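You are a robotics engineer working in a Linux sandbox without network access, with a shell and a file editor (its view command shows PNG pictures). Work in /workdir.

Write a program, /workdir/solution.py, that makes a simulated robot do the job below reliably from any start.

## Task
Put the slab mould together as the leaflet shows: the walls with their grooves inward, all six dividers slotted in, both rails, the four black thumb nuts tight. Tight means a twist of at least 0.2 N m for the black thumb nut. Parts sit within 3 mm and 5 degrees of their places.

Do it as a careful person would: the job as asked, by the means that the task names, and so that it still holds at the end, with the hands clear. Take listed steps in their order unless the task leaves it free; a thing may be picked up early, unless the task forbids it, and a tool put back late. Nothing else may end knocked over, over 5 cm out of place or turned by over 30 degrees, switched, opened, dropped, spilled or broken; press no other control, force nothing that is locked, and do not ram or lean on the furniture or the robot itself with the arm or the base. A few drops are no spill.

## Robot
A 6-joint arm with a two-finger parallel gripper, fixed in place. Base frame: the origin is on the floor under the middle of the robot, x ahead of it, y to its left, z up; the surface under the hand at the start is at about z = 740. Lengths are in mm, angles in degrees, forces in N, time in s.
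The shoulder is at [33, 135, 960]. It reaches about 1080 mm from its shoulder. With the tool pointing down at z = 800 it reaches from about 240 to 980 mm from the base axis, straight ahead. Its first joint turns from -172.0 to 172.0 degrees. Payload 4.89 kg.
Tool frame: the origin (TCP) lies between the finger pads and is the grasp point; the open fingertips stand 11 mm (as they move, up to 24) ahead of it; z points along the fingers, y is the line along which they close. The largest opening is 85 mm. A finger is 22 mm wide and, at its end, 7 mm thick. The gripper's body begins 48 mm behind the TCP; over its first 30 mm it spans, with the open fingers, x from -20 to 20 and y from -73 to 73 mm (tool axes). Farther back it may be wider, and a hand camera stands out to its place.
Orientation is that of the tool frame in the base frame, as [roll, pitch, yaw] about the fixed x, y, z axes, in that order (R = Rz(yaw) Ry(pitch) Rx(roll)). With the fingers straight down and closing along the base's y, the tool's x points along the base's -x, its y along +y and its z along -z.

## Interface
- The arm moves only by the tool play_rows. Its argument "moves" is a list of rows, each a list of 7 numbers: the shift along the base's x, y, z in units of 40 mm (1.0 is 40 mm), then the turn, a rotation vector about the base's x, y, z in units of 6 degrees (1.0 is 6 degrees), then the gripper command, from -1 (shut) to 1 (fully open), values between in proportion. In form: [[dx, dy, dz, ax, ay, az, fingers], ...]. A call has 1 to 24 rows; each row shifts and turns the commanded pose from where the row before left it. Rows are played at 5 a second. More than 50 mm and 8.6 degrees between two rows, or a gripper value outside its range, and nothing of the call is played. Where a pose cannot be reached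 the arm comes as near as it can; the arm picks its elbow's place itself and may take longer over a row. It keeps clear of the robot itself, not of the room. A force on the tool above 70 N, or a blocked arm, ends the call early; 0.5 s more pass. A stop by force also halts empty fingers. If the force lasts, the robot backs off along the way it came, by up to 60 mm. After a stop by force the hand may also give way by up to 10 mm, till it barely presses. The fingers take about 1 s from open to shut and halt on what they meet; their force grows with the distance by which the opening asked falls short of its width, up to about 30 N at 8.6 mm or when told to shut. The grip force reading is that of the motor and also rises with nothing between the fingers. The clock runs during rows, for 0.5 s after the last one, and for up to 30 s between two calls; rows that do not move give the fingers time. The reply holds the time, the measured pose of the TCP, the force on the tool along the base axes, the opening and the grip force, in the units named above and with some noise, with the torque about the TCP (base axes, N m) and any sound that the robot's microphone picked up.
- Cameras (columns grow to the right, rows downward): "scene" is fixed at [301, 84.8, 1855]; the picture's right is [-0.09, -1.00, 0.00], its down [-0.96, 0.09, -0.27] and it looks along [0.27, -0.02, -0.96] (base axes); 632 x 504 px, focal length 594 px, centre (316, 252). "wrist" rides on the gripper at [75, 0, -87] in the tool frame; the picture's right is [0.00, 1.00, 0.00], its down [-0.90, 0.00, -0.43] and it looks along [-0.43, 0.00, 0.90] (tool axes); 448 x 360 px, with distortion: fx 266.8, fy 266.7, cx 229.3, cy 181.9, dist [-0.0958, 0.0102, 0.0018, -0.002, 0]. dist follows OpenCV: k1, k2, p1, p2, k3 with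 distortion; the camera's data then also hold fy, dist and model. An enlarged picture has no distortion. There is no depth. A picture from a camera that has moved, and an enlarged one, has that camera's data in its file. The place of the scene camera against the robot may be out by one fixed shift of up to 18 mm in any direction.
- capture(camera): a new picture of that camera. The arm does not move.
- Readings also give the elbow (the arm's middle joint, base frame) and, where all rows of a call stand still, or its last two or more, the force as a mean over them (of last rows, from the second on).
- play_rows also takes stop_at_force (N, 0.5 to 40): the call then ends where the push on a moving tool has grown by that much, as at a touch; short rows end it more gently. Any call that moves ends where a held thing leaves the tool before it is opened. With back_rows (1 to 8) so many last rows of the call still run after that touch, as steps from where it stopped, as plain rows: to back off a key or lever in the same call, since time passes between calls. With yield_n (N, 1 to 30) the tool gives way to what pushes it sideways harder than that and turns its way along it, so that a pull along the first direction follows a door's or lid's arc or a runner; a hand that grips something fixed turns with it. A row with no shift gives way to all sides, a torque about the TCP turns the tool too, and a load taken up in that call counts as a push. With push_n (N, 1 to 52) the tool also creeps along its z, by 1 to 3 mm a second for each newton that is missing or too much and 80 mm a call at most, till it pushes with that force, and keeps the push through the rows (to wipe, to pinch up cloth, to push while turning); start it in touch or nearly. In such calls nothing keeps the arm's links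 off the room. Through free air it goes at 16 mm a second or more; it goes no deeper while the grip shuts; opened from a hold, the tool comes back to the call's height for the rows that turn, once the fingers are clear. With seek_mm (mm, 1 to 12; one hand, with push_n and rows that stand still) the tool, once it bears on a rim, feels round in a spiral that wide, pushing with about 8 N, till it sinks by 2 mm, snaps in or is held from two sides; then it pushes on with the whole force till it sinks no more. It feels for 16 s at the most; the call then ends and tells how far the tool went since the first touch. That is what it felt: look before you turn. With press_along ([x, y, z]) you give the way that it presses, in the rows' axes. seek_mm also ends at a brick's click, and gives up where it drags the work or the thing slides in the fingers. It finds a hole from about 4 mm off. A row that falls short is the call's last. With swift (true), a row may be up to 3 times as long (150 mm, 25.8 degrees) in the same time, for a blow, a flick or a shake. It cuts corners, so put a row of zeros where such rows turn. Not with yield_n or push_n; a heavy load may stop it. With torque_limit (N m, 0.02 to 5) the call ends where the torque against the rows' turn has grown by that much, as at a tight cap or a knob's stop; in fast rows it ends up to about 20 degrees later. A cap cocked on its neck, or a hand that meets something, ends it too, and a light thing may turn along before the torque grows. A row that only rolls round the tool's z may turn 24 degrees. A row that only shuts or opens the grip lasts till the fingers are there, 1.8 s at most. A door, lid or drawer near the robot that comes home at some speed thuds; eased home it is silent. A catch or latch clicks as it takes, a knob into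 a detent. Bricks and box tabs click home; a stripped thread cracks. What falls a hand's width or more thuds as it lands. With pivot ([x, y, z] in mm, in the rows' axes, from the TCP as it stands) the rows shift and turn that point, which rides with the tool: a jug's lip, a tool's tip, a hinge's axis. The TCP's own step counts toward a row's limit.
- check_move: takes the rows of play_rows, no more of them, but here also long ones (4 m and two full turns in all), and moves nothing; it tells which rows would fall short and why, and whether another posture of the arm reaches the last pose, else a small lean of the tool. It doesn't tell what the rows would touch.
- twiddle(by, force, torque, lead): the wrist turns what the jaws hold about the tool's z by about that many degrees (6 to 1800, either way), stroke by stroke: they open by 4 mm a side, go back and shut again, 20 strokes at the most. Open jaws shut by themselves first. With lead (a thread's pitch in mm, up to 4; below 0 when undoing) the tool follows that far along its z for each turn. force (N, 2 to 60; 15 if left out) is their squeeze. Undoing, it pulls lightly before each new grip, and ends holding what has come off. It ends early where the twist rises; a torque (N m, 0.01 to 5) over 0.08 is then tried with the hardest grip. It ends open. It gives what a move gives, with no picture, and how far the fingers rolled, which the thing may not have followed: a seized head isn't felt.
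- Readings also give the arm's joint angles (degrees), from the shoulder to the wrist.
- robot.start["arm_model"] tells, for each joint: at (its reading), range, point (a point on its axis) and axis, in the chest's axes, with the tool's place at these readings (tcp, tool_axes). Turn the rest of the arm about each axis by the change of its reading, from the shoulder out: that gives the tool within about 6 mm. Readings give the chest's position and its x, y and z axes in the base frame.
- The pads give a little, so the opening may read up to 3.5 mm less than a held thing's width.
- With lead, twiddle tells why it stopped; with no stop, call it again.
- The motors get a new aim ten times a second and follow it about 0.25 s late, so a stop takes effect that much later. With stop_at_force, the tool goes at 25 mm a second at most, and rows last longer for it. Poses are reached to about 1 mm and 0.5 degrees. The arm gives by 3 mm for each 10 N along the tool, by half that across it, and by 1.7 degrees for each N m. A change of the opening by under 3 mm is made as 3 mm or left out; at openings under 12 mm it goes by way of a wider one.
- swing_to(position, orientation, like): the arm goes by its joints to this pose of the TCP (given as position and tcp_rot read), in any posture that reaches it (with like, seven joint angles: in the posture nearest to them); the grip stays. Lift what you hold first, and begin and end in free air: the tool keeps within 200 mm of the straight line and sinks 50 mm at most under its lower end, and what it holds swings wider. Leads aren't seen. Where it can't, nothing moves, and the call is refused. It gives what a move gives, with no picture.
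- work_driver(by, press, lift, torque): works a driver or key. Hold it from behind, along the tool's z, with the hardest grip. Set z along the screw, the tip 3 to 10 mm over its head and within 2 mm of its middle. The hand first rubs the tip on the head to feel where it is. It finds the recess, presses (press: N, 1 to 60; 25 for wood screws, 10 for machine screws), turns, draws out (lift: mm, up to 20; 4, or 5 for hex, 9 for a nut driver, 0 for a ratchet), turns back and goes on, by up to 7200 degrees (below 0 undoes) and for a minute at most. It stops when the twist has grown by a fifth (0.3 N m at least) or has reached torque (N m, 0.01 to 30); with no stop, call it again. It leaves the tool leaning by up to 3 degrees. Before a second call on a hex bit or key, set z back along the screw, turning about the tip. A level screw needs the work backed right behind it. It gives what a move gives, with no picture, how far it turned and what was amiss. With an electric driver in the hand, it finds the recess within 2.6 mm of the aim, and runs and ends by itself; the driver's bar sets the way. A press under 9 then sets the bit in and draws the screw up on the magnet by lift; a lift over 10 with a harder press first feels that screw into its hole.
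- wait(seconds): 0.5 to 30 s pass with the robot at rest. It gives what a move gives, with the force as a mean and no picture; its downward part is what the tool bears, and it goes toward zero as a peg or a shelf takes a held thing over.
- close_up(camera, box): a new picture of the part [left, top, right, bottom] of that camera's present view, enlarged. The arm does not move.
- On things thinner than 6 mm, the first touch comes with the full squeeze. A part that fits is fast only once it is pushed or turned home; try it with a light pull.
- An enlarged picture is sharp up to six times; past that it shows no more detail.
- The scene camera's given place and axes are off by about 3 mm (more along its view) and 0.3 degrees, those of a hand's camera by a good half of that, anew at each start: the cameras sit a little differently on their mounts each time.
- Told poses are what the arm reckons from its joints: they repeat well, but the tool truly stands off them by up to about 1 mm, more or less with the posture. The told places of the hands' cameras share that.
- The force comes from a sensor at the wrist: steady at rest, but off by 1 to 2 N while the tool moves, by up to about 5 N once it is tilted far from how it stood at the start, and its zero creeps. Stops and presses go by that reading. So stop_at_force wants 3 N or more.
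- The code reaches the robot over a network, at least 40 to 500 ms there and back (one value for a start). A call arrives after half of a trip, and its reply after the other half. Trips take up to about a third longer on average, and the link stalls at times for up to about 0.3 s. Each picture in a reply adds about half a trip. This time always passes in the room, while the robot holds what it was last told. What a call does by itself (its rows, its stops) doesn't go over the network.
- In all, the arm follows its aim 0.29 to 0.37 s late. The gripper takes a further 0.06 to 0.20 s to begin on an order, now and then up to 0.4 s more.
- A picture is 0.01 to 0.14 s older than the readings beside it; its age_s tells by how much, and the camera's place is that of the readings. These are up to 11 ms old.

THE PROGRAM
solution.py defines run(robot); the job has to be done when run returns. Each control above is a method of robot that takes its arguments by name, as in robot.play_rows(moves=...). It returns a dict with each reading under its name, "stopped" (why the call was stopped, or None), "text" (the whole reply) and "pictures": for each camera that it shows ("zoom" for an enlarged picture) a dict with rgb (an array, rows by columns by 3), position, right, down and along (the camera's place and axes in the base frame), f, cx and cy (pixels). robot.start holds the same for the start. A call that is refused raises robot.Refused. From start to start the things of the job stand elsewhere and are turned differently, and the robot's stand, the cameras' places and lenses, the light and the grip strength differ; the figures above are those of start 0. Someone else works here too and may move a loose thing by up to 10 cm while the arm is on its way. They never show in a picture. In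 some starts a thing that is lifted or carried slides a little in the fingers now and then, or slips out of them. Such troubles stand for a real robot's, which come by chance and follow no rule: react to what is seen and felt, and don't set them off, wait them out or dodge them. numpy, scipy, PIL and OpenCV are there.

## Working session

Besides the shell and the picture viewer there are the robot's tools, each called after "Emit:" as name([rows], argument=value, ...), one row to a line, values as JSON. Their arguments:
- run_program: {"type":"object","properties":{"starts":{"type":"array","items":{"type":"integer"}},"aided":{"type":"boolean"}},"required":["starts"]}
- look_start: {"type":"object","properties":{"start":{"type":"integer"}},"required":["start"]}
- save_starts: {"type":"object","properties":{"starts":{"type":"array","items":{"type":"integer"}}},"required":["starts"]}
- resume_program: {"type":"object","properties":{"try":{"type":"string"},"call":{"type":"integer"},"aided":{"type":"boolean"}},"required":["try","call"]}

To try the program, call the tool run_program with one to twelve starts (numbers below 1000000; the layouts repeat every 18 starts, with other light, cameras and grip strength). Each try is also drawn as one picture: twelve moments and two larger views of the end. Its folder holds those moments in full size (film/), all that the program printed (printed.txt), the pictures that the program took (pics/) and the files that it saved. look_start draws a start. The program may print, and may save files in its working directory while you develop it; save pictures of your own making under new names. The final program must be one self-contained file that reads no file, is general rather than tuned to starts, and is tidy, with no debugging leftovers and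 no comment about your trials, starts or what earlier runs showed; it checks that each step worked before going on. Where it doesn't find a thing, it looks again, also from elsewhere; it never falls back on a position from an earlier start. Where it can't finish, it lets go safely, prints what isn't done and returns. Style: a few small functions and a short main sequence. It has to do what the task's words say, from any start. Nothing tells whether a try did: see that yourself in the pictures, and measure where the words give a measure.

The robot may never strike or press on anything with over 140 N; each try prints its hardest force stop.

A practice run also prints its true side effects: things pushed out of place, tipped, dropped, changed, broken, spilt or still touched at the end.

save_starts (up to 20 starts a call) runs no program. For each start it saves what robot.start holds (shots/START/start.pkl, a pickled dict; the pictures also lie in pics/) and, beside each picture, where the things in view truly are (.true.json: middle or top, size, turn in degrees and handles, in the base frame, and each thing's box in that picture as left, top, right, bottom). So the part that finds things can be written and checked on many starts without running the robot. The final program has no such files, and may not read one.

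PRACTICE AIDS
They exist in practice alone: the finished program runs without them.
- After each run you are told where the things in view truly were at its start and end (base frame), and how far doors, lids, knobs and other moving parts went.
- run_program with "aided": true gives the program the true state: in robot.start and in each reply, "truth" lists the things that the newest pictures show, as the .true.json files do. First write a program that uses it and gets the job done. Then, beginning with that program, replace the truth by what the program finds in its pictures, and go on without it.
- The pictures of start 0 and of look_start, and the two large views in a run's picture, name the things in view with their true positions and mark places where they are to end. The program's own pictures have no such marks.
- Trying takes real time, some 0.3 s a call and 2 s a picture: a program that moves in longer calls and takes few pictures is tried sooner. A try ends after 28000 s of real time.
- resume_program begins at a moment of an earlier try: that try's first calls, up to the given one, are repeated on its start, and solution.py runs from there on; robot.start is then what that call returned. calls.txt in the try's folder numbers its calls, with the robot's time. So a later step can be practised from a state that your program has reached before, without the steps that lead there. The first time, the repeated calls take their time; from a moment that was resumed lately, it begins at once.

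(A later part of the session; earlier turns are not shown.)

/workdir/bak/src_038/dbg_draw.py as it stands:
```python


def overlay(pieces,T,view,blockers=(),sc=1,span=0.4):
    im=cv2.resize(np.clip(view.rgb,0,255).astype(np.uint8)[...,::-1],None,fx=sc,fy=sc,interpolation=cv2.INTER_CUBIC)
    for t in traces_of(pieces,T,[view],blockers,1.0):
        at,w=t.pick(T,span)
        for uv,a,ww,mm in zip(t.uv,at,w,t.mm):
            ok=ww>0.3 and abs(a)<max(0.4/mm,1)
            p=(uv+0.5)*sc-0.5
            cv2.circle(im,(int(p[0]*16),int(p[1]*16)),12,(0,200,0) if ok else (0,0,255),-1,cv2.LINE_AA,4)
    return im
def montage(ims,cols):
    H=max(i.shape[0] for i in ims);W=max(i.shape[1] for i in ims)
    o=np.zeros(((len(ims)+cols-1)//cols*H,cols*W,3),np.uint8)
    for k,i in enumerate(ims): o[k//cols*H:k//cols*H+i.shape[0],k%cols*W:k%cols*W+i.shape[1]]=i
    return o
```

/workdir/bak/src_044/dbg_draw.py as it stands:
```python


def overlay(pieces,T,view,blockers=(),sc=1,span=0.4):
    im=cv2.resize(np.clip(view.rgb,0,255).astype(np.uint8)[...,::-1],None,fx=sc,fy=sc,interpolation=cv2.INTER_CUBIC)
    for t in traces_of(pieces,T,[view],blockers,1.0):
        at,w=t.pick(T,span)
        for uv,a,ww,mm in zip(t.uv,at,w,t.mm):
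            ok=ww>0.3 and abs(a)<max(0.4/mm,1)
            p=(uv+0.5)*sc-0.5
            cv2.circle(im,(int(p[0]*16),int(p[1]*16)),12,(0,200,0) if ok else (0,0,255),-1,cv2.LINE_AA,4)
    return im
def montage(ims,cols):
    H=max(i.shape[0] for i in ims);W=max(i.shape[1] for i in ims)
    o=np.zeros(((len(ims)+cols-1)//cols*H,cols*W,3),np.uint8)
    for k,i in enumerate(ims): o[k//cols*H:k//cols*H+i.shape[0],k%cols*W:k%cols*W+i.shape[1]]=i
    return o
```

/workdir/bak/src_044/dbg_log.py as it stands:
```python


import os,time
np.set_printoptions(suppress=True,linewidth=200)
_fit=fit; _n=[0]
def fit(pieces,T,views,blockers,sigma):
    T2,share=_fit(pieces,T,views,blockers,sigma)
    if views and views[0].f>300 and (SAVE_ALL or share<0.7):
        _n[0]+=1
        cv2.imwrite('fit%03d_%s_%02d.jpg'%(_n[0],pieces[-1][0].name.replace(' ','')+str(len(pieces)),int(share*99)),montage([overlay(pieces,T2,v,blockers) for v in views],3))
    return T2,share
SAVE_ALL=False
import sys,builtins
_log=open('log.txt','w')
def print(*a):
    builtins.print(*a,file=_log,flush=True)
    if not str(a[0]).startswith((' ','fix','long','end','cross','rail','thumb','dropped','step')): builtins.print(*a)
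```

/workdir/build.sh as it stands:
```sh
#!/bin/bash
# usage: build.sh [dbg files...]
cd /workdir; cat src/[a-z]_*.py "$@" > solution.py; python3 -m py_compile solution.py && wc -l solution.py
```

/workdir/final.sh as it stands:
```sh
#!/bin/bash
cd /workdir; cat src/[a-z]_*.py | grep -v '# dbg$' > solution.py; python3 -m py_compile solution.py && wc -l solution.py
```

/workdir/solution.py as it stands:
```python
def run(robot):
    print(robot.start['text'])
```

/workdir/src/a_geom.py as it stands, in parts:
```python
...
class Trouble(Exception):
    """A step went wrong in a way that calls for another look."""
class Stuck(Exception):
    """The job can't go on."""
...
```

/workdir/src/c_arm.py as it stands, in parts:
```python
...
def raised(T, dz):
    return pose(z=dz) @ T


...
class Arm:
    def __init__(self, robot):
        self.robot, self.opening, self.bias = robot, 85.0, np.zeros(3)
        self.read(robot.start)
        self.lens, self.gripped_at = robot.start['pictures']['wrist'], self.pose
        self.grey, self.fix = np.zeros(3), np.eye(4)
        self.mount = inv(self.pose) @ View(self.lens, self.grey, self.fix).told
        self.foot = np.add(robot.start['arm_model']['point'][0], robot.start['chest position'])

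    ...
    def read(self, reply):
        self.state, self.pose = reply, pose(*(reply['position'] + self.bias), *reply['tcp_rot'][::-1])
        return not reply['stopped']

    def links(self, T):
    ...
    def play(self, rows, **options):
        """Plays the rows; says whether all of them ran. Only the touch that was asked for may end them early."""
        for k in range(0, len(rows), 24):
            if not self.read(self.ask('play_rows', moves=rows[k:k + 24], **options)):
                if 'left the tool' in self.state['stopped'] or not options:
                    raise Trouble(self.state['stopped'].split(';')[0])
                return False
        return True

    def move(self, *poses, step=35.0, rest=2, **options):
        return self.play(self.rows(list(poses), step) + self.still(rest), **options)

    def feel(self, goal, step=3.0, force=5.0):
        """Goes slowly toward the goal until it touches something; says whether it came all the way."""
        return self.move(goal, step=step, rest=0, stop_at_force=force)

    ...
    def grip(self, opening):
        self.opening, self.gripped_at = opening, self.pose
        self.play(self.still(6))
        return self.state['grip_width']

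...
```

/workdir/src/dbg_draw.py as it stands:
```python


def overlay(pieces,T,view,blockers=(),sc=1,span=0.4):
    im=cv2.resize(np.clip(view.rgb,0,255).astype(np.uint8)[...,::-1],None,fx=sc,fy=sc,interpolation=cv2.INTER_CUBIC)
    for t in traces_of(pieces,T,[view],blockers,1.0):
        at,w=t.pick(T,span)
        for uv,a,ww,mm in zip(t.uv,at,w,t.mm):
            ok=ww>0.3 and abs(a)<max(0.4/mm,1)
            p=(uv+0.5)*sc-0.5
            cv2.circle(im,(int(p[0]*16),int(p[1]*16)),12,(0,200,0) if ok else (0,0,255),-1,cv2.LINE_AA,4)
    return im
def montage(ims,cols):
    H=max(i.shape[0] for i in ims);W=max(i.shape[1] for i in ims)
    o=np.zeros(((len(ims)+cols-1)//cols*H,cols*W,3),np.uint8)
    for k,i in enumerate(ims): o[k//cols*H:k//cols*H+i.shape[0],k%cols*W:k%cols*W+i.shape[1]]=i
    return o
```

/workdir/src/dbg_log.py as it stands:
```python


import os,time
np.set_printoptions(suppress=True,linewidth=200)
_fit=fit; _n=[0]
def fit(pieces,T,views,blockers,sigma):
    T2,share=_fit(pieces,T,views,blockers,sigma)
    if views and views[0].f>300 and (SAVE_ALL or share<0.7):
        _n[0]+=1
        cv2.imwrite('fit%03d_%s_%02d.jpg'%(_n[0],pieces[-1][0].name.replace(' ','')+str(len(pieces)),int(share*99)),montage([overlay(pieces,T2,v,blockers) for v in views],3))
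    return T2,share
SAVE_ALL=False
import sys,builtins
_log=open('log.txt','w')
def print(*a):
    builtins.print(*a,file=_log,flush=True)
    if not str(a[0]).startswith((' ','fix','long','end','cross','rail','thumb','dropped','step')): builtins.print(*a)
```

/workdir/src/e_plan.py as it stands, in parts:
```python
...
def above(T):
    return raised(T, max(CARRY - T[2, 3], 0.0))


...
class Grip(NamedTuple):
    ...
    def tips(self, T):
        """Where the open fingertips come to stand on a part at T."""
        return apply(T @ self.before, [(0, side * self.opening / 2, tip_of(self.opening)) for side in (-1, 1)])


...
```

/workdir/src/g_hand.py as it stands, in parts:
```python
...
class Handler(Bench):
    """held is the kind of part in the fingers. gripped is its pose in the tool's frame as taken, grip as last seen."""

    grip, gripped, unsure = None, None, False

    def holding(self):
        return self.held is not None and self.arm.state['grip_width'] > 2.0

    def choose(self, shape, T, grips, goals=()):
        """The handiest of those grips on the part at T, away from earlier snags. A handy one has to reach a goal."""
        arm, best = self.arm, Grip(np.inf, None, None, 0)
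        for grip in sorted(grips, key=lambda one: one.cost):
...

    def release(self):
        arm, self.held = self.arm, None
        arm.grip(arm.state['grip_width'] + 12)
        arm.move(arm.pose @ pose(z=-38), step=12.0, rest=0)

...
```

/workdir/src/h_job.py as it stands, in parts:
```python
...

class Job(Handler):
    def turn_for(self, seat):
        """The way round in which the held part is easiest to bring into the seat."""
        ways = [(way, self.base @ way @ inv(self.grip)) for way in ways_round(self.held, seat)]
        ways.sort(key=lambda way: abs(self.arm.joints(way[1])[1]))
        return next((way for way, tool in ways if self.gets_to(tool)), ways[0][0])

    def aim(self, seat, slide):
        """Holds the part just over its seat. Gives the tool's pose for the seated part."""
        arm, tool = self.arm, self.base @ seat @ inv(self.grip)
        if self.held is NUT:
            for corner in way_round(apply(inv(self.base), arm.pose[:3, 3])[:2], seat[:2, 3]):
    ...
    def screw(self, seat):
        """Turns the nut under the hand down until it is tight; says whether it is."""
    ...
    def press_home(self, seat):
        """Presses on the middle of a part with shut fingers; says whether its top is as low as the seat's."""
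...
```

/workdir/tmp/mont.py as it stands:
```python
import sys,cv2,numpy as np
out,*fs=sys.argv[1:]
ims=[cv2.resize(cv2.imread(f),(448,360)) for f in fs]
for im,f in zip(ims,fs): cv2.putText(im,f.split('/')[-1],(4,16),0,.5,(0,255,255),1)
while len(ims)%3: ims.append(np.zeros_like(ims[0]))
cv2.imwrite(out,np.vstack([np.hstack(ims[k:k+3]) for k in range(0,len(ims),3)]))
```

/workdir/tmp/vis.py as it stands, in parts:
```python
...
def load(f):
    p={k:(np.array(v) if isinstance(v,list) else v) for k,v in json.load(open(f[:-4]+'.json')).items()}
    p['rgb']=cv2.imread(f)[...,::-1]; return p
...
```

```bash
cd /workdir; cp bak/solution_044.py solution.py; python3 - <<'E'
import json,glob
fs=sorted(glob.glob('runs/044_start220/pics/*.json'),key=lambda f:int(f.split('/')[-1].split('_')[0]))
calls=[l.split() for l in open('runs/044_start220/calls.txt') if 'close_up' in l]
print(len(fs),len(calls)); print(json.load(open(fs[5])).keys())
off=len(fs)-len(calls)
for f,c in zip(fs[off:],calls):
    if 440<float(c[1])<800:
        d=json.load(open(f)); print(f.split('/')[-1][:-10],c[0],c[1],[round(v) for v in d['position']],[round(v,2) for v in d['along']],round(d['f']))
E
```

```text
381 379
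dict_keys(['position', 'right', 'down', 'along', 'f', 'cx', 'cy', 'age_s'])
256 221 448.0 [476, -222, 1083] [0.43, -0.02, -0.9] 601
257 222 448.6 [476, -222, 1083] [0.43, -0.02, -0.9] 637
258 223 449.3 [476, -222, 1083] [0.43, -0.02, -0.9] 595
259 224 449.9 [476, -222, 1083] [0.43, -0.02, -0.9] 632
262 226 456.9 [475, -478, 993] [-0.23, -0.37, -0.9] 619
263 227 457.6 [475, -478, 993] [-0.23, -0.37, -0.9] 650
268 232 470.4 [475, -478, 869] [-0.23, -0.36, -0.9] 2384
275 238 485.7 [596, -423, 1108] [-0.43, 0.03, -0.9] 233
277 240 491.1 [498, -311, 1108] [-0.03, -0.43, -0.9] 233
279 242 496.5 [386, -410, 1107] [0.43, -0.02, -0.9] 233
281 244 502.0 [484, -522, 1107] [0.03, 0.43, -0.9] 233
285 247 515.7 [654, -502, 1108] [-0.42, 0.1, -0.9] 650
287 249 521.2 [522, -295, 1108] [-0.09, -0.42, -0.9] 649
289 251 526.6 [312, -427, 1107] [0.42, -0.09, -0.9] 650
291 253 532.0 [445, -635, 1107] [0.1, 0.42, -0.9] 647
300 261 557.6 [458, -382, 854] [0.08, -0.46, -0.88] 2384
314 274 592.2 [489, -452, 1108] [-0.43, 0.02, -0.9] 233
316 276 597.6 [392, -341, 1107] [-0.04, -0.43, -0.9] 233
319 278 603.0 [280, -440, 1108] [0.42, -0.03, -0.91] 233
321 280 608.4 [379, -551, 1108] [0.03, 0.43, -0.9] 233
324 283 621.1 [532, -344, 1108] [-0.36, -0.24, -0.9] 650
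326 285 626.5 [290, -299, 1108] [0.23, -0.35, -0.91] 644
327 286 627.3 [290, -299, 1108] [0.23, -0.35, -0.91] 647
329 288 632.7 [241, -543, 1107] [0.35, 0.24, -0.9] 651
333 291 644.0 [508, -565, 1107] [-0.37, 0.23, -0.9] 645
334 292 644.7 [508, -565, 1107] [-0.37, 0.23, -0.9] 648
341 299 667.7 [326, -394, 857] [0.24, -0.36, -0.9] 2384
367 323 733.6 [478, -220, 1083] [0.43, -0.02, -0.9] 602
368 324 734.3 [478, -220, 1083] [0.43, -0.02, -0.9] 637
369 325 735.0 [478, -220, 1083] [0.43, -0.02, -0.9] 596
370 326 735.6 [478, -220, 1083] [0.43, -0.02, -0.9] 632
374 330 742.2 [422, 161, 992] [0.1, -0.42, -0.9] 618
375 331 742.9 [422, 161, 992] [0.1, -0.42, -0.9] 651
385 340 757.6 [422, 162, 867] [0.1, -0.42, -0.9] 2384
389 344 768.6 [629, -146, 992] [-0.44, 0.02, -0.9] 611
390 345 769.3 [629, -146, 992] [-0.44, 0.02, -0.9] 650
392 347 772.2 [684, -136, 992] [-0.44, 0.02, -0.9] 619
393 348 772.9 [684, -136, 992] [-0.44, 0.02, -0.9] 650
394 349 773.5 [684, -136, 992] [-0.44, 0.02, -0.9] 567
395 350 774.2 [684, -136, 992] [-0.44, 0.02, -0.9] 597
398 353 779.7 [660, -110, 940] [-0.43, 0.01, -0.9] 2384
400 355 782.5 [660, -111, 940] [-0.43, 0.01, -0.9] 2384
402 357 785.3 [660, -111, 940] [-0.43, 0.01, -0.9] 2384
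403 358 786.0 [660, -111, 940] [-0.43, 0.01, -0.9] 611
404 359 786.6 [660, -111, 940] [-0.43, 0.01, -0.9] 650
```

```bash
cd /workdir; python3 tmp/mont.py tmp/m.png runs/044_start220/pics/{262,275,279,285,289,314,319,324,329,367,374}_zoom.png runs/044_start220/film/05*.png
```

```text
(no output)
```

View /workdir/tmp/m.png

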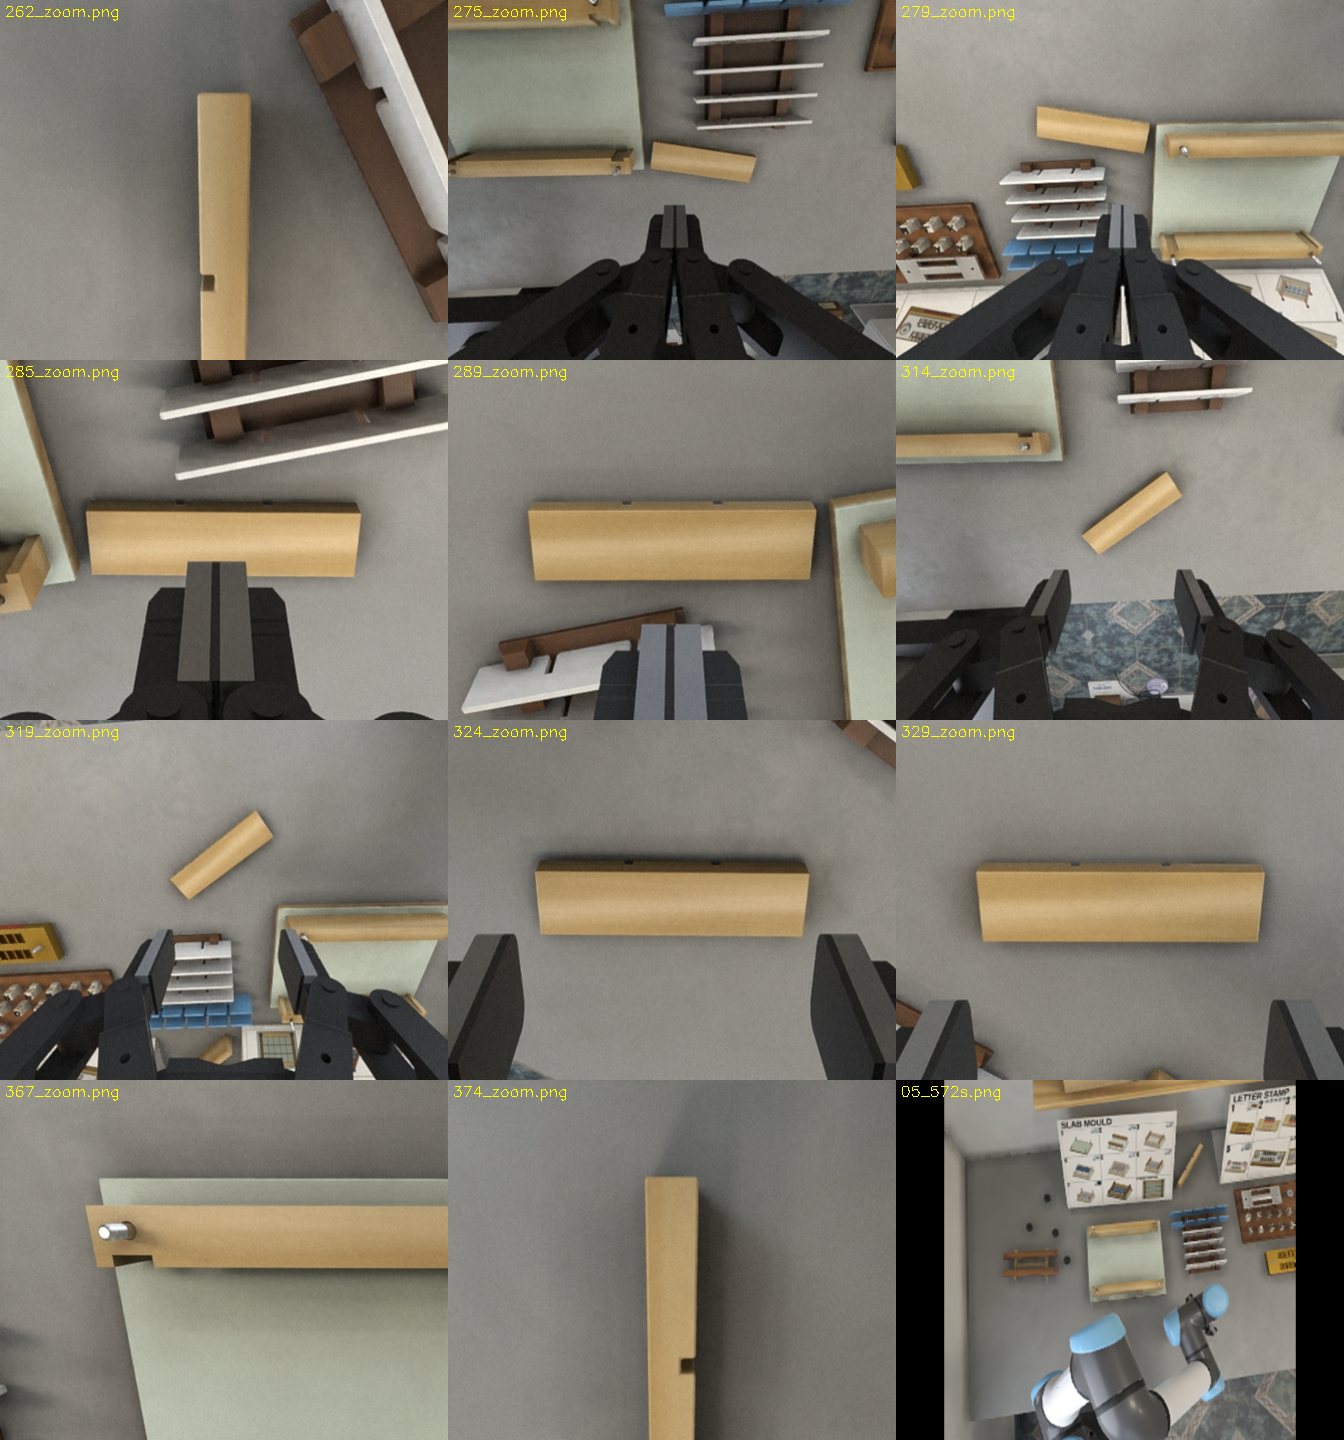

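```bash
cd /workdir; python3 - <<'E'
for s in range(216,228):
    c=[l.split() for l in open('runs/044_start%d/calls.txt'%s)]
    out=[];last=0
    for a,b in zip(c,c[1:]):
        if b[3]=='twiddle':
            out.append((' | ' if int(b[0])-last>4 else ' ')+'%.0f'%(float(b[1])-float(a[1]))); last=int(b[0])
    print(s,''.join(out))
E
cat runs/0[34]*/log.txt | grep -o -i -E "stopped[^;]*" | sed 's/[0-9]\+/N/g' | sort | uniq -c | sort -rn | head -20; grep -h "twiddle" runs/0[234]*/log.txt | sed 's/.*\] //; s/ [0-9.]* [0-9]*$//' | sort | uniq -c | sort -rn
```

```text
216  | 64 65 69 67 61 78 68 60
217  | 66 67 19 | 66 68 65 | 66 66 18 | 67 68 28
218  | 65 67 70 14 | 66 66 27 | 65 66 67 14 | 66 66 26
219  | 66 66 16 | 67 68 16 | 66 66 16 | 66 66 16
220  | 68 68 18 | 69 70 28 | 67 68 17 | 69 68 18
221  | 66 67 16 | 66 68 17 | 67 67 17 | 66 66 62
222  | 64 64 33 | 64 64 62 70 | 64 64 19 62 12 | 64 64 18
223  | 67 67 16 | 67 66 16 | 66 66 17 | 66 67 17
224  | 65 66 40 | 65 66 20 | 65 66 68 | 65 66 16
225  | 66 66 76 13 | 66 66 20 64 | 66 66 27 | 65 66 28
226  | 66 66 17 | 66 67 16 | 66 66 60 | 66 67 17
227  | 66 65 49 | 65 66 16 | 66 66 17 | 66 65 17
     53 stopped in row N: the held thing left the tool
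     43 stopped in row N: the arm was blocked (hand on something outside)
      5 stopped in row N: the force on the tool passed its limit at N N (the readings are from after the stop)
      5 stopped in row N: the force on the tool changed by as much as was asked
      2 stopped in row N: the force on the tool passed its limit at N N (the readings are from after the st [N.N, N.N, N.N] [N.N, N.N, N.N]
      2 Stopped: the thumb nut will not go into its place. Not in place: thumb nut, thumb nut, thumb nut, thumb nut.
      2 Stopped: a thumb nut is nowhere to be seen. Not in place: thumb nut.
      1 stopped in row N: the force on the tool passed its limit at N N (the readings are from after the st [N.N, N.N, N.N] [-N.N, N.N, N.N]
      1 stopped in row N: the force on the tool passed its limit at N N (the readings are from after the st [N.N, -N.N, N.N] [-N.N, N.N, N.N]
      1 stopped in row N: the force on the tool passed its limit at N N (the readings are from after the st [N.N, -N.N, N.N] [-N.N, N.N, -N.N]
      1 stopped in row N: the arm was blocked (forearm on something outside)
      1 Stopped: the end wall will not go into its place. Not in place: end wall.
      1 Stopped: the end wall will not go into its place. Not in place: end wall, long divider, long divider, cross divider, cross divider, cross divider, cross divider, rail, rail, thumb nut, thumb nut, thumb nut, thumb nut.
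      1 Stopped: the cross divider will not go into its place. Not in place: cross divider, cross divider, cross divider, rail, rail, thumb nut, thumb nut, thumb nut, thumb nut.
      1 Stopped: one end wall is nowhere to be seen. Not in place: end wall.
      1 Stopped: a thumb nut is nowhere to be seen. Not in place: thumb nut, thumb nut, thumb nut.
      1 Stopped: a thumb nut is nowhere to be seen. Not in place: thumb nut, thumb nut, thumb nut, thumb nut.
      1 Stopped: a end wall is nowhere to be seen. Not in place: end wall.
    574 None
    266 the twist at the wrist rose to the torque asked for
      4 the grip shut on nothing
      4 it turns too hard, or the strokes slip, at about 0.33 N m
      3 it turns too hard, or the strokes slip, at about 0.32 N m
      2 it turns too hard, or the strokes slip, at about 0.09 N m
      1 it turns too hard, or the strokes slip, at about 0.31 N m
      1 it turns too hard, or the strokes slip, at about 0.30 N m
      1 it turns too hard, or the strokes slip, at about 0.29 N m
      1 it turns too hard, or the strokes slip, at about 0.28 N m
      1 it turns too hard, or the strokes slip, at about 0.26 N m
      1 it turns too hard, or the strokes slip, at about 0.08 N m
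```

```bash
cd /workdir; grep -n "dbg" src/c_arm.py src/g_hand.py src/h_job.py | cut -c1-220; cat src/dbg_inject.py
```

```text
src/c_arm.py:130:                print('  settle', (miss * [40, 40, 40, 6, 6, 6]).round(2), k)  # dbg
src/g_hand.py:28:                    note = round(room, 1), round(cost, 1), grip.width, handy, round(180 - tilt_of(tool)), grip.before[:3, 3].round()  # dbg
src/g_hand.py:31:        print('  grip', *note)  # dbg
src/g_hand.py:41:            print('  lean', untwist(inv(T) @ found).round(1), round(share, 2))  # dbg
src/g_hand.py:45:            print('  lean', untwist(inv(T) @ found).round(1), round(share, 2))  # dbg
src/g_hand.py:48:            print('  sides', [round(float(filled(shape, found @ pose(yaw=turn), views)), 2) for turn in (0, 180)])  # dbg
src/g_hand.py:51:        print('  loose', untwist(inv(T) @ found).round(2), [round(float(share), 2)], len(views))  # dbg
src/g_hand.py:61:        print('  held', untwist(inv(arm.pose @ self.gripped) @ T).round(2), round(share, 2), arm.state['grip_width'], arm.state['clock'])  # dbg
src/g_hand.py:85:        print('  closed', arm.state['grip_width'], arm.state['force'], arm.state['grasp_force'], off.round(2))  # dbg
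src/g_hand.py:143:        print('  down', round(tilt_of(lie)), round(sunk, 1), (arm.pose - tool)[:3, 3].round(1), tool[:3, 3].round())  # dbg
src/g_hand.py:170:        print('  toppled', width)  # dbg
src/g_hand.py:195:            print('  drag', middle.round(), shift.round(), round(tilt_of(tool)), (arm.pose - tool)[:3, 3].round(1), arm.state['force'], arm.state['stopped'])  # dbg
src/h_job.py:44:                print('  rim', (arm.pose - tool)[:3, 3].round(1), arm.state['force'])  # dbg
src/h_job.py:46:                print('  seek', (arm.pose - tool)[:3, 3].round(1), arm.state['force'], (arm.state['stopped'] or '')[17:50])  # dbg
src/h_job.py:51:        print('  lower', not arm.state['stopped'], untwist(arm.pose @ inv(tool))[3:].round(2), (arm.pose - tool)[:3, 3].round(2), arm.state['force'], arm.state['torque'])  # dbg
src/h_job.py:60:            print('  twiddle', untwist(inv(start) @ arm.pose).round(1), arm.state['stopped'], arm.state['fingers rolled'], arm.state['strokes'])  # dbg
src/h_job.py:77:            print('  press', touched, round(arm.lowest - top[2], 1))  # dbg
src/h_job.py:128:            print('step', step[0].name, job.arm.state['clock'])  # dbg


# injects slips out of the fingers at random moments of a carry
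_start=int(os.getcwd().split('start')[-1]); _rng=np.random.default_rng(_start); _S=dict(n=None,drops=0,job=None,truth={})
P_DROP,MAX_DROPS,ROWS=0.3,4,(2,20)
_take=Handler.take
def take(self,shape,T,grip,beyond=0.0):
    _S['n']=None; _S['job']=self
    _take(self,shape,T,grip,beyond)
    P=P_DROP if _start%3==0 else 0.6*(shape is NUT)
    if _S['drops']<MAX_DROPS and _rng.random()<(P/3 if beyond else P): _S['n']=int(_rng.integers(*ROWS))
Handler.take=take
_play=Arm.play
def play(self,rows,**options):
    job=_S['job']
    if _S['n'] is None or options or not job.held: return _play(self,rows,**options)
    if len(rows)<=_S['n']:
        _S['n']-=len(rows); return _play(self,rows)
    n=_S['n']; _S['n']=None; _S['drops']+=1
    rows=rows[:n+3]+self.still(max(0,n+3-len(rows)))
    w=(self.state['grip_width']+12)/42.5-1
    rows=[r if k<max(n-2,0) else r[:6]+[w] for k,r in enumerate(rows)]
    try: _play(self,rows); _play(self,self.still(5))
    except Trouble: pass
    print('  DROP',self.pose[:3,3].round(),apply(inv(job.base),self.pose[:3,3]).round())
    raise Trouble('injected')
Arm.play=play
_ask=Arm.ask; _KEYS=set()
def ask(self,control,**a):
    r=_ask(self,control,**a)
    if control=='close_up' and _S.get('hunting'): _S['seen'].extend(r.get('truth',[]))
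    if control!='close_up' and ('force' in (r.get('stopped') or '') and 'stop_at_force' not in a or 'blocked' in (r.get('stopped') or '')): print('  HARD',r['stopped'][:100],r['position'],r['force'])
    if control=='close_up': _S['last']=r.get('truth',[])
    if control not in ('close_up','check_move'):
        for k in r:
            if k.startswith('out of reach'): print('  SHORT',str(r[k])[:90],np.round(r['position']),sys._getframe(4).f_code.co_name)
    return r
Arm.ask=ask
_hunt=Bench.hunt
def hunt(self,shape,near):
    _S['hunting']=True; _S['seen']=[]; T=None
    try:
        T=_hunt(self,shape,near); return T
    finally:
        _S['hunting']=False
        known=[apply(K,(0,0,-shape.size[2]/2)) for s,K in self.parts() if s is shape]
        ts={tuple(np.round(t['centre'])):t for t in _S['seen'] if t['name'].endswith(shape.name) and not any(norm(np.array(t['centre'])-k)<9 for k in known)}
        print('  truth',[([int(v) for v in c],round(t['tilt']),apply(inv(self.base),c).round().astype(int).tolist()) for c,t in list(ts.items())[:2]])
Bench.hunt=hunt
_screw=Job.screw
def screw(self,seat):
    r=_screw(self,seat); _S.setdefault('nuts',[]).append((seat,self.gripped)); return r
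Job.screw=screw
_let_go=Job.let_go
def let_go(self):
    if len(self.placed)==16 and RETIGHT:
        arm=self.arm
        for seat,g in _S['nuts'][-4:]:
            tool=self.base@seat@inv(g); arm.opening=37.; self.travel(above(tool)); arm.move(raised(tool,20)); arm.feel(tool)
            arm.read(arm.ask('twiddle',by=360,lead=1.0,torque=0.2)); print('  again',arm.state['fingers rolled'],arm.state['strokes'],arm.state['stopped'][:90])
            arm.move(raised(arm.pose,30),step=12.,rest=0)
        print(' '+arm.state['text'][:0])
    _let_go(self)
Job.let_go=let_go
RETIGHT=False

import pickle
_sl=Handler.sight_loose
def sight_loose(self,shape,T):
    found=None
    try:
        found=_sl(self,shape,T); return found
    finally:
        F=T if found is None else found; c=apply(F,(0,0,-shape.size[2]/2))
        ts=sorted((norm(np.array(t['centre'])-c),k,t) for k,t in enumerate(_S['last']) if t['name'].endswith(shape.name))
        if ts and shape is not NUT:
            e=apply(inv(F),ts[0][2]['centre'])[:2]
            if found is None or abs(e).max()>1.7 or ts[0][2]['tilt']>2: print('  lerr',e.round(1),ts[0][2]['tilt'])
Handler.sight_loose=sight_loose
```

```bash
cd /workdir; python3 - <<'E'
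import re
def sub(f,a,b):
    s=open(f).read(); assert s.count(a)==1,(f,a,s.count(a)); open(f,'w').write(s.replace(a,b))
sub('src/c_arm.py',"""        self.robot, self.opening, self.bias = robot, 85.0, np.zeros(3)
""","""        self.robot, self.opening, self.bias, self.knocks = robot, 85.0, np.zeros(3), 0
""")
sub('src/c_arm.py',"""                if 'left the tool' in self.state['stopped'] or not options:
                    raise Trouble(self.state['stopped'].split(';')[0])
                return False
""","""                why = self.state['stopped'].split(';')[0]
                if 'passed its limit' in why:
                    self.knocks += 1
                    raise Stuck('the hand keeps running into something') if self.knocks > 2 else Trouble(why)
                if 'left the tool' in why or not options:
                    raise Trouble(why)
                return False
""")
sub('src/c_arm.py',"""        return not reply['stopped']
""","""        if 'limit' in (reply['stopped'] or ''): print('HARD', reply['stopped'], reply['clock'], reply['position'], reply['force'], [f.name for f in __import__('traceback').extract_stack()[-7:-1]])  # dbg
        return not reply['stopped']
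""")
E
sed -n 10,14p src/g_hand.py; sed -n 66,92p src/g_hand.py; sed -n 128,158p src/g_hand.py; sed -n 199,236p src/g_hand.py; sed -n 52,133p src/h_job.py; grep -l "hand on something" runs/0[34]*/log.txt | xargs grep -c "hand on something"
```

```text
    def holding(self):
        return self.held is not None and self.arm.state['grip_width'] > 2.0

    def choose(self, shape, T, grips, goals=()):
        """The handiest of those grips on the part at T, away from earlier snags. A handy one has to reach a goal."""
        change, self.grip = untwist(inv(arm.pose @ self.grip) @ T), inv(arm.pose) @ T
        return (abs(change[::2]) > (0.6, 3.5, 0.8)).any()

    def take(self, shape, T, grip, beyond=0.0):
        """Closes the fingers on the lost part at T. They go that far beyond the grip, or down to what it lies on."""
        arm, tool = self.arm, T @ grip.before
        arm.opening, start = grip.opening, tool @ pose(z=-APPROACH)
        if norm(untwist(inv(arm.pose) @ above(start)) / (100, 100, 100, 15, 15, 15)) > 1:
            self.travel(above(start))
        arm.move(above(start))
        self.snags.append(grip.tips(T))
        if not (arm.feel(start, step=5.0) and arm.feel(tool @ pose(z=-4), step=4.0)):
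            raise Trouble('the fingers met something')
        if not arm.move(tool @ pose(z=beyond), step=1.0, stop_at_force=4):
            arm.move(arm.pose @ pose(z=-2.2))
        arm.locate()
        off = untwist(inv(tool) @ arm.pose)
        self.grip = self.gripped = inv(grip.after @ twist(off * [1, 0, 1, 0, 1, 0]))
        width = arm.grip(grip.width - 10 if grip.width > 40 else 0.0)
        print('  closed', arm.state['grip_width'], arm.state['force'], arm.state['grasp_force'], off.round(2))  # dbg
        if abs(width - grip.width) > 2.5:
            arm.grip(grip.opening)
            raise Trouble('the fingers missed the %s' % shape.name)
        self.held, self.unsure, self.snags, arm.opening = self.lost.pop()[0], False, [], 0.0

    def pick(self, shape, seat):
        """Lifts the nearest loose part of that kind; says whether it can be seated as it is held."""
        """Puts the held part on a clear spot of the bench, as nearly upright as the hand can."""
        arm, shape, height = self.arm, self.held, self.held.size[2]
        lie = lie_for(shape, self.grip) @ pose(z=height / 2)
        lie, upright = raised(lie, -apply(lie, grid_over(shape.hull[0]))[:, 2].min()), tilt_of(lie) < 1
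        for tool in (spot @ lie @ inv(self.grip) for spot in self.spots(shape)):
            if self.room_for(raised(tool, 20), 60) > 8 and self.admits(tool):
                break
        else:
            raise Stuck('there is no room to put the %s down' % shape.name)
        self.travel(above(tool))
        arm.move(raised(tool, 35))
        if not self.holding():
            raise Trouble('the %s has left the fingers' % shape.name)
        arm.feel(raised(tool, -15), step=2.0, force=4)
        sunk = TABLE + height - shape.hold[1] - arm.lowest
        print('  down', round(tilt_of(lie)), round(sunk, 1), (arm.pose - tool)[:3, 3].round(1), tool[:3, 3].round())  # dbg
        loosen = upright and (sunk > 8 or shape in DIVIDERS)
        if loosen or not upright:
            arm.move(raised(arm.pose, 1.5))
        if loosen:  # it finds its feet between the fingers, which then steady it by its top
            arm.grip(max(13.0, shape.size[1] + 5))
            arm.feel(raised(arm.pose, sunk - 1.5), step=5.0)
            arm.grip(0.0)
        if upright and not self.unsure:
            self.loose.append((shape, level(arm.pose @ self.grip, TABLE + height)))
        else:
            self.lost.append((shape, arm.pose @ self.grip))
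        self.release()

    def topple(self):
        """A part held by its top and bottom falls over between the fingers as they open, pointing a little upward."""
    def retrieve(self, wary):
        """Finds the part lost last. Unless it stands upright, or if wary, puts it where it is easier to take."""
        arm, (shape, near) = self.arm, self.lost[-1]
        T = self.hunt(shape, near)
        self.lost[-1] = shape, T
        if len(self.snags) % 5 == 2:
            return self.drag(shape, T)
        rest = min((TABLE + shape.size[2], shape.rest, FLOOR + shape.size[2]), key=lambda z: abs(z - T[2, 3]))
        if not wary and tilt_of(T) < (15 if shape is NUT else 10) and abs(rest - T[2, 3]) < 4:
            self.loose.append((self.lost.pop()[0], level(T, rest)))
            return
        try:
            grip = self.choose(shape, T, pinches_of(T) if shape is NUT else grabs_of(shape, T))
        except Trouble:
            return self.drag(shape, T)
        self.take(shape, T, grip, beyond=4.0)
        if not arm.feel(raised(arm.pose, 50), step=5.0, force=18):
            self.lost.append((shape, T))
            self.release()
            raise Trouble('the %s is caught' % shape.name)
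        arm.move(raised(above(arm.pose), 45), rest=0)
        square = np.allclose(grip.before, grip.after) and abs(inv(self.grip)[0, 3]) < 6
        if shape in WALLS + DIVIDERS and abs(self.grip[1, 2]) > 0.7 and square:
            self.topple()
        self.set_down()

    def free_hand(self):
        """After a trouble: puts down what the hand still holds, or notes where it lost it, and draws the hand back."""
        arm = self.arm
        if self.holding():
            self.set_down()
        elif self.held:
            self.lost.append((self.held, arm.pose @ self.grip))
            self.held = None
        if arm.pose[2, 3] < CARRY - 30:
            arm.move(arm.pose @ pose(z=-30), step=12.0, rest=0)
        arm.move(above(arm.pose), rest=0)
        return True

    def screw(self, seat):
        """Turns the nut under the hand down until it is tight; says whether it is."""
        arm, self.held = self.arm, None
        start = self.base @ seat @ pose(z=5.5) @ inv(self.gripped)
        for _ in range(8):
            arm.read(arm.ask('twiddle', by=1800, lead=1.0, torque=0.35))
            print('  twiddle', untwist(inv(start) @ arm.pose).round(1), arm.state['stopped'], arm.state['fingers rolled'], arm.state['strokes'])  # dbg
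            arm.opening, tight = NUT.size[1] + 12, 'torque asked for' in (arm.state['stopped'] or '')
            if tight:
                break
            arm.move(*arm.between(arm.pose, start))
        arm.move(raised(arm.pose, 30), step=12.0, rest=0)
        return tight

    def press_home(self, seat):
        """Presses on the middle of a part with shut fingers; says whether its top is as low as the seat's."""
        arm, top = self.arm, (self.base @ seat)[:3, 3]
        arm.opening = 0.0
        over = downward(*top + (0, 0, tip_of(0)), yaw_of(arm.pose))
        arm.move(raised(over, max(arm.lowest - top[2], 12)), rest=4)
        for force in (6, 15):
            touched = not arm.feel(raised(arm.pose, top[2] - 9 - arm.lowest), step=2.5, force=force)
            down = touched and abs(arm.lowest - top[2]) < 2.5
            print('  press', touched, round(arm.lowest - top[2], 1))  # dbg
            arm.move(raised(arm.pose, 15), rest=0)
            if down:
                return True
        return False

    def fit_part(self, shape, seat, mate, slide):
        """Takes a part of that kind and puts it into the seat."""
        if not self.pick(shape, seat):
            raise Trouble('the %s needs a better grip' % shape.name)
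        seat = self.turn_for(seat_between(seat, [part for part in self.placed if part[0] is mate]))
        if not any(self.lower(self.aim(seat, slide), slide) for _ in range(2)):
            raise Trouble('the %s does not go in' % shape.name)
        self.lost.append((shape, self.base @ seat))
        if shape is not NUT:
            self.release()
        elif not self.screw(seat):
            raise Trouble('the nut does not get tight')
        if not self.press_home(seat):
            raise Trouble('the %s is not down in its seat' % shape.name)
        self.placed.append((self.lost.pop()[0], seat))

    def complete(self, shape, seat, mate, slide):
        """Fills one seat, and sets right whatever goes wrong on the way."""
        for attempt in range(30):
            try:
                self.free_hand()
                if self.astray and not self.find_base(self.sweep()):
                    raise Trouble('the mould does not show')
                if self.lost:
                    self.retrieve(wary=attempt % 6 > 2)
                    continue
                if attempt or mate and self.placed[-1][0] is mate:
                    self.inspect()
                return self.fit_part(shape, seat, mate, slide)
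            except Trouble as trouble:
                print('%s: %s' % (shape.name, trouble))
        raise Stuck('the %s will not go into its place' % shape.name)

    def let_go(self):
        """Ends with nothing in the hand, and the hand well clear."""
        for action in (self.free_hand, self.free_hand, lambda: self.arm.move(raised(above(self.arm.pose), 80))):
            with suppress(Trouble, Stuck):
                action()


def run(robot):
    job = Job(robot)
    try:
        job.survey()
        for step in SEATS:
            print('step', step[0].name, job.arm.state['clock'])  # dbg
            job.complete(*step)
        print('The mould is together and its nuts are tight.')
    except Exception as reason:
        print('Stopped: %s. Not in place: %s.' % (reason, ', '.join(step[0].name for step in SEATS[len(job.placed):])))
    job.let_go()
43
```

```bash
cd /workdir; grep -c "hand on something" runs/0[34]*/log.txt | grep -v ':0'; python3 - <<'E'
def sub(f,a,b):
    s=open(f).read(); assert s.count(a)==1,(f,a,s.count(a)); open(f,'w').write(s.replace(a,b))
g='src/g_hand.py'; h='src/h_job.py'
sub(g,"grip, gripped, unsure = None, None, False","grip, gripped, unsure, tare = None, None, False, 0.0")
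sub(g,"""        arm.move(above(start))
        self.snags.append(grip.tips(T))
""","""        arm.move(above(start))
        self.snags, self.tare = self.snags + [grip.tips(T)], arm.state['force'][2]
""")
sub(g,"""        arm.move(raised(tool, 35))
        if not self.holding():
            raise Trouble('the %s has left the fingers' % shape.name)
        arm.feel(raised(tool, -15), step=2.0, force=4)
""","""        if arm.feel(raised(tool, 35), step=5.0, force=8):
            arm.feel(raised(tool, -15), step=2.0, force=4)
        if not self.holding():
            raise Trouble('the %s has left the fingers' % shape.name)
""")
sub(g,"""        if not arm.feel(raised(arm.pose, 50), step=5.0, force=18):
            self.lost.append((shape, T))
""","""        start = arm.pose
        free = arm.feel(raised(start, 50), step=5.0, force=6 if shape is NUT else 18)
        print('  load', free, round(self.tare - arm.state['force'][2], 1), (arm.pose - start)[2, 3].round(1))  # dbg
        if not free or self.tare - arm.state['force'][2] > 4.5:  # more than a part weighs
            arm.move(start, step=5.0, stop_at_force=25)
            self.lost.append((shape, T))
""")
sub(h,"""class Job(Handler):
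""","""class Job(Handler):
    slack = 0  # how many nuts are down but were not felt to be tight

""")
sub(h,"""says whether it is.\"\"\"
        arm, self.held = self.arm, None""","""says whether it is. A weak grip gets a lower mark.\"\"\"
        arm, self.held = self.arm, None""")
sub(h,"""        for _ in range(8):
            arm.read(arm.ask('twiddle', by=1800, lead=1.0, torque=0.35))
""","""        for torque in [0.35] * 4 + [0.3] * 2 + [0.25] * 4:
            arm.read(arm.ask('twiddle', by=1800, lead=1.0, torque=torque))
""")
sub(h,"""        if shape is not NUT:
            self.release()
        elif not self.screw(seat):
            raise Trouble('the nut does not get tight')
        if not self.press_home(seat):
            raise Trouble('the %s is not down in its seat' % shape.name)
""","""        slack = not self.screw(seat) if shape is NUT else self.release()
        if not self.press_home(seat):
            raise Trouble('the %s is not down in its seat' % shape.name)
        self.slack += bool(slack)
""")
sub(h,"""        print('The mould is together and its nuts are tight.')
""","""        print('The mould is together. Nuts that are tight: %d of 4.' % (4 - job.slack))
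""")
E
grep -n "self.snags" src/*.py | cut -c1-170
```

```text
runs/036_start173/log.txt:43
src/f_bench.py:11:        self.loose, self.placed, self.lost, self.stands, self.snags = [], [], [], [], []
src/f_bench.py:198:                alike += [(CELL_BOXES, self.base)] * (shape is NUT) + [(shape.hull, near)] * (len(self.snags) % 5 == 4)
src/g_hand.py:25:                cost += sum(max(0, 8 - norm(grip.tips(T)[:, None] - tips, axis=2).min() / 5) for tips in self.snags)
src/g_hand.py:76:        self.snags, self.tare = self.snags + [grip.tips(T)], arm.state['force'][2]
src/g_hand.py:89:        self.held, self.unsure, self.snags, arm.opening = self.lost.pop()[0], False, [], 0.0
src/g_hand.py:181:        self.snags.append(middle[None])
src/g_hand.py:204:        if len(self.snags) % 5 == 2:
```

```bash
cd /workdir; python3 - <<'E'
def sub(f,a,b):
    s=open(f).read(); assert s.count(a)==1,(f,a,s.count(a)); open(f,'w').write(s.replace(a,b))
g='src/g_hand.py'; h='src/h_job.py'
sub(g,"""        start = arm.pose
        free = arm.feel(raised(start, 50), step=5.0, force=6 if shape is NUT else 18)
        print('  load', free, round(self.tare - arm.state['force'][2], 1), (arm.pose - start)[2, 3].round(1))  # dbg
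        if not free or self.tare - arm.state['force'][2] > 4.5:  # more than a part weighs
            arm.move(start, step=5.0, stop_at_force=25)
            self.lost.append((shape, T))
            self.release()
            raise Trouble('the %s is caught' % shape.name)
        arm.move(raised(above(arm.pose), 45), rest=0)
""","""        self.draw_out()
""")
sub(g,"""    def release(self):
""","""    def draw_out(self):
        \"\"\"Raises a part that may be entangled. If it holds fast or more than its weight comes along, it goes back.\"\"\"
        arm, start = self.arm, self.arm.pose
        free = arm.feel(raised(start, 50), step=5.0, force=6 if self.held is NUT else 18)
        load = self.tare - arm.state['force'][2]
        print('  load', free, round(load, 1), (arm.pose - start)[2, 3].round(1))  # dbg
        if not free or load > 4.5:
            self.put_back(start, min(abs(load) + 5, 30))
            raise Trouble('it is caught')
        arm.move(raised(above(arm.pose), 45), rest=0)

    def put_back(self, tool, force):
        self.arm.feel(tool, step=5.0, force=force)
        self.lost.append((self.held, tool @ self.grip))
        self.release()

    def release(self):
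""")
sub(g,"""            arm.feel(start, step=5.0)
            self.lost.append((self.held, start @ self.grip))
            self.release()
""","""            self.put_back(start, 5)
""")
sub(g,"""        self.snags, self.tare = self.snags + [grip.tips(T)], arm.state['force'][2]
""","""        self.tare = arm.state['force'][2]
        self.snags.append(grip.tips(T))
""")
sub(h,"""    slack = 0  # how many nuts are down but were not felt to be tight
""","""    tight = 0  # how many nuts were felt to be tight
""")
sub(h,"""        slack = not self.screw(seat) if shape is NUT else self.release()
""","""        tight = shape is NUT and self.screw(seat)
        if self.held:
            self.release()
""")
sub(h,"""        self.slack += bool(slack)
""","""        self.tight += tight
""")
sub(h,"""print('The mould is together. Nuts that are tight: %d of 4.' % (4 - job.slack))""","""print('The mould is together, and %d of its 4 nuts are tight.' % job.tight)""")
E
cat > src/dbg_stud.py <<'E'


# the first nut's check fails once on purpose, so that the recovery meets a nut that is screwed on
_ph=Job.press_home; _F=dict(n=0)
def press_home(self,seat):
    r=_ph(self,seat)
    if self.lost[-1][0] is NUT and not _F['n']:
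        _F['n']=1; self.lost_once=True; return False
    return r
Job.press_home=press_home
_rt=Handler.retrieve
def retrieve(self,wary):
    if _F['n']>=3: raise Stuck('enough')
    _F['n']+=_F['n']>0
    return _rt(self,wary)
Handler.retrieve=retrieve
E
./final.sh; awk 'length>120' solution.py; ./build.sh src/dbg_draw.py src/dbg_log.py; grep -n "def fit_part" -A18 src/h_job.py
```

```text
1577 solution.py
1635 solution.py
85:    def fit_part(self, shape, seat, mate, slide):
86-        """Takes a part of that kind and puts it into the seat."""
87-        if not self.pick(shape, seat):
88-            raise Trouble('the %s needs a better grip' % shape.name)
89-        seat = self.turn_for(seat_between(seat, [part for part in self.placed if part[0] is mate]))
90-        if not any(self.lower(self.aim(seat, slide), slide) for _ in range(2)):
91-            raise Trouble('the %s does not go in' % shape.name)
92-        self.lost.append((shape, self.base @ seat))
93-        tight = shape is NUT and self.screw(seat)
94-        if self.held:
95-            self.release()
96-        if not self.press_home(seat):
97-            raise Trouble('the %s is not down in its seat' % shape.name)
98-        self.tight += tight
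99-        self.placed.append((self.lost.pop()[0], seat))
100-
101-    def complete(self, shape, seat, mate, slide):
102-        """Fills one seat, and sets right whatever goes wrong on the way."""
103-        for attempt in range(30):
```

```bash
cd /workdir; cat runs/0[34]*/log.txt runs/033*/printed.txt runs/044*/printed.txt | grep -E "^(long|end|cross|rail|thumb)" | sed 's/[0-9]\+/N/g' | sort | uniq -c | sort -rn | head -50; python3 - <<'E'
import glob,collections,numpy as np
v=collections.defaultdict(list); gf=[]
for f in glob.glob('runs/0[34]*/log.txt')+glob.glob('runs/02[78]*/log.txt'):
    step=None; g=[]
    for l in open(f):
        if l.startswith('step'): step=l.rsplit(' ',1)[0][5:]
        if l.startswith('  press True'): v[step].append(float(l.split()[-1]))
        if l.startswith('  closed') and step=='long wall':
            try: g.append(float(l.split(']')[1].split()[0]))
            except: pass
    if g: gf.append(max(g))
for k,a in v.items(): print(k,len(a),np.percentile(a,[0,1,50,99,100]))
print(len(gf),np.percentile(gf,[0,2,5,25,50,75,100]))
E
```

```text
     88 long wall: injected
     73 end wall: injected
     50 thumb nut: injected
     47 long divider: injected
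     39 thumb nut: the thumb nut needs a better grip
     35 thumb nut: the fingers missed the thumb nut
     31 thumb nut: stopped in row N: the force on the tool passed its limit at N N (the readings are from after the stop)
     29 end wall: there is no way to grip the end wall
     29 cross divider: the fingers met something
     22 thumb nut: the fingers met something
     22 cross divider: injected
     20 thumb nut: stopped in row N: the arm was blocked (hand on something outside)
     20 long wall: the fingers missed the long wall
     16 end wall: stopped in row N: the held thing left the tool
     16 cross divider: stopped in row N: the held thing left the tool
     13 thumb nut: stopped in row N: the held thing left the tool
     13 rail: the rail is not as it was
     13 long divider: the fingers missed the long divider
     13 end wall: the end wall needs a better grip
     12 thumb nut: the thumb nut does not show in the fingers
     11 long divider: stopped in row N: the held thing left the tool
     10 long wall: the fingers met something
      9 long wall: the long wall needs a better grip
      7 long wall: stopped in row N: the held thing left the tool
      7 end wall: the fingers met something
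      6 thumb nut: there is no way to grip the thumb nut
      6 thumb nut: the thumb nut is not as it was
      6 rail: injected
      5 rail: the fingers met something
      4 long divider: the long divider is not as it was
      4 cross divider: the cross divider has left the fingers
      3 thumb nut: the nut does not get tight
      3 long divider: the long divider has left the fingers
      3 end wall: the end wall has left the fingers
      3 cross divider: the fingers missed the cross divider
      2 rail: the rail keeps sliding in the fingers
      2 long wall: the long wall is not as it was
      2 cross divider: the cross divider is not as it was
      1 thumb nut: a thumb nut is missing
      1 rail: the fingers missed the rail
      1 rail: stopped in row N: the held thing left the tool
      1 long wall: the mould is not where it was
      1 long wall: the long wall keeps sliding in the fingers
      1 long wall: the long wall does not show in the fingers
      1 long wall: it has slipped in the fingers
      1 long wall: a long wall is missing
      1 long divider: the long divider keeps sliding in the fingers
      1 long divider: the fingers met something
      1 long divider: stopped in row N: the force on the tool passed its limit at N N (the readings are from after the stop)
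      1 end wall: the fingers missed the end wall
long wall 230 [-0.9   -0.771  0.2    1.571 45.9  ]
end wall 224 [-1.  -0.8  0.2  1.3  1.4]
long divider 175 [-1.2   -1.1    0.     6.838 23.3  ]
cross divider 345 [-1.3   -0.956  0.1   31.124 32.   ]
rail 168 [-1.    -0.833  0.2    1.266  1.4  ]
thumb nut 266 [-1.2 -0.9  0.1  1.4  1.5]
115 [21.1   21.456 21.97  26.85  35.2   38.5   45.3  ]
```

```bash
cd /workdir; python3 - <<'E'
import glob
gf=[]
for f in glob.glob('runs/0[34]*/log.txt')+glob.glob('runs/02[78]*/log.txt'):
    step=None; g=[]; tw=[]
    for l in open(f):
        if l.startswith('step'): step=l.rsplit(' ',1)[0][5:]; tw.append(0)
        if l.startswith('  twiddle'): tw[-1]+=1
        if l.startswith('  closed') and step=='long wall':
            try: g.append(float(l.split(']')[1].split()[0]))
            except: pass
    if g: gf.append((max(g),f,[t for t in tw if t]))
for x in sorted(gf)[:16]: print(x)
E
grep -l "does not get tight" runs/*/log.txt
sed -i 's/if self.lost\[-1\]\[0\] is NUT and not _F/if os.getcwd().endswith("start234") and self.lost[-1][0] is NUT and not _F/' src/dbg_stud.py; ./build.sh src/dbg_draw.py src/dbg_log.py src/dbg_stud.py
```

```text
(21.1, 'runs/036_start165/log.txt', [3, 3, 3, 11])
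(21.1, 'runs/039_start114/log.txt', [3, 4, 6, 3])
(21.4, 'runs/031_start146/log.txt', [3, 3, 3])
(21.6, 'runs/032_start165/log.txt', [])
(21.9, 'runs/028_start146/log.txt', [])
(21.9, 'runs/034_start182/log.txt', [3, 3, 3, 3])
(22.0, 'runs/039_start105/log.txt', [5, 4, 3, 3])
(22.2, 'runs/042_start92/log.txt', [])
(22.4, 'runs/031_start157/log.txt', [5, 7, 4, 5])
(22.4, 'runs/035_start182/log.txt', [3])
(22.5, 'runs/041_start92/log.txt', [])
(22.6, 'runs/037_start163/log.txt', [3, 3, 3, 4])
(22.8, 'runs/037_start173/log.txt', [3, 3, 4, 4])
(23.0, 'runs/031_start149/log.txt', [4, 3, 3, 3])
(23.0, 'runs/035_start180/log.txt', [3])
(23.1, 'runs/042_start95/log.txt', [])
runs/036_start165/log.txt
runs/036_start173/log.txt
1651 solution.py
```

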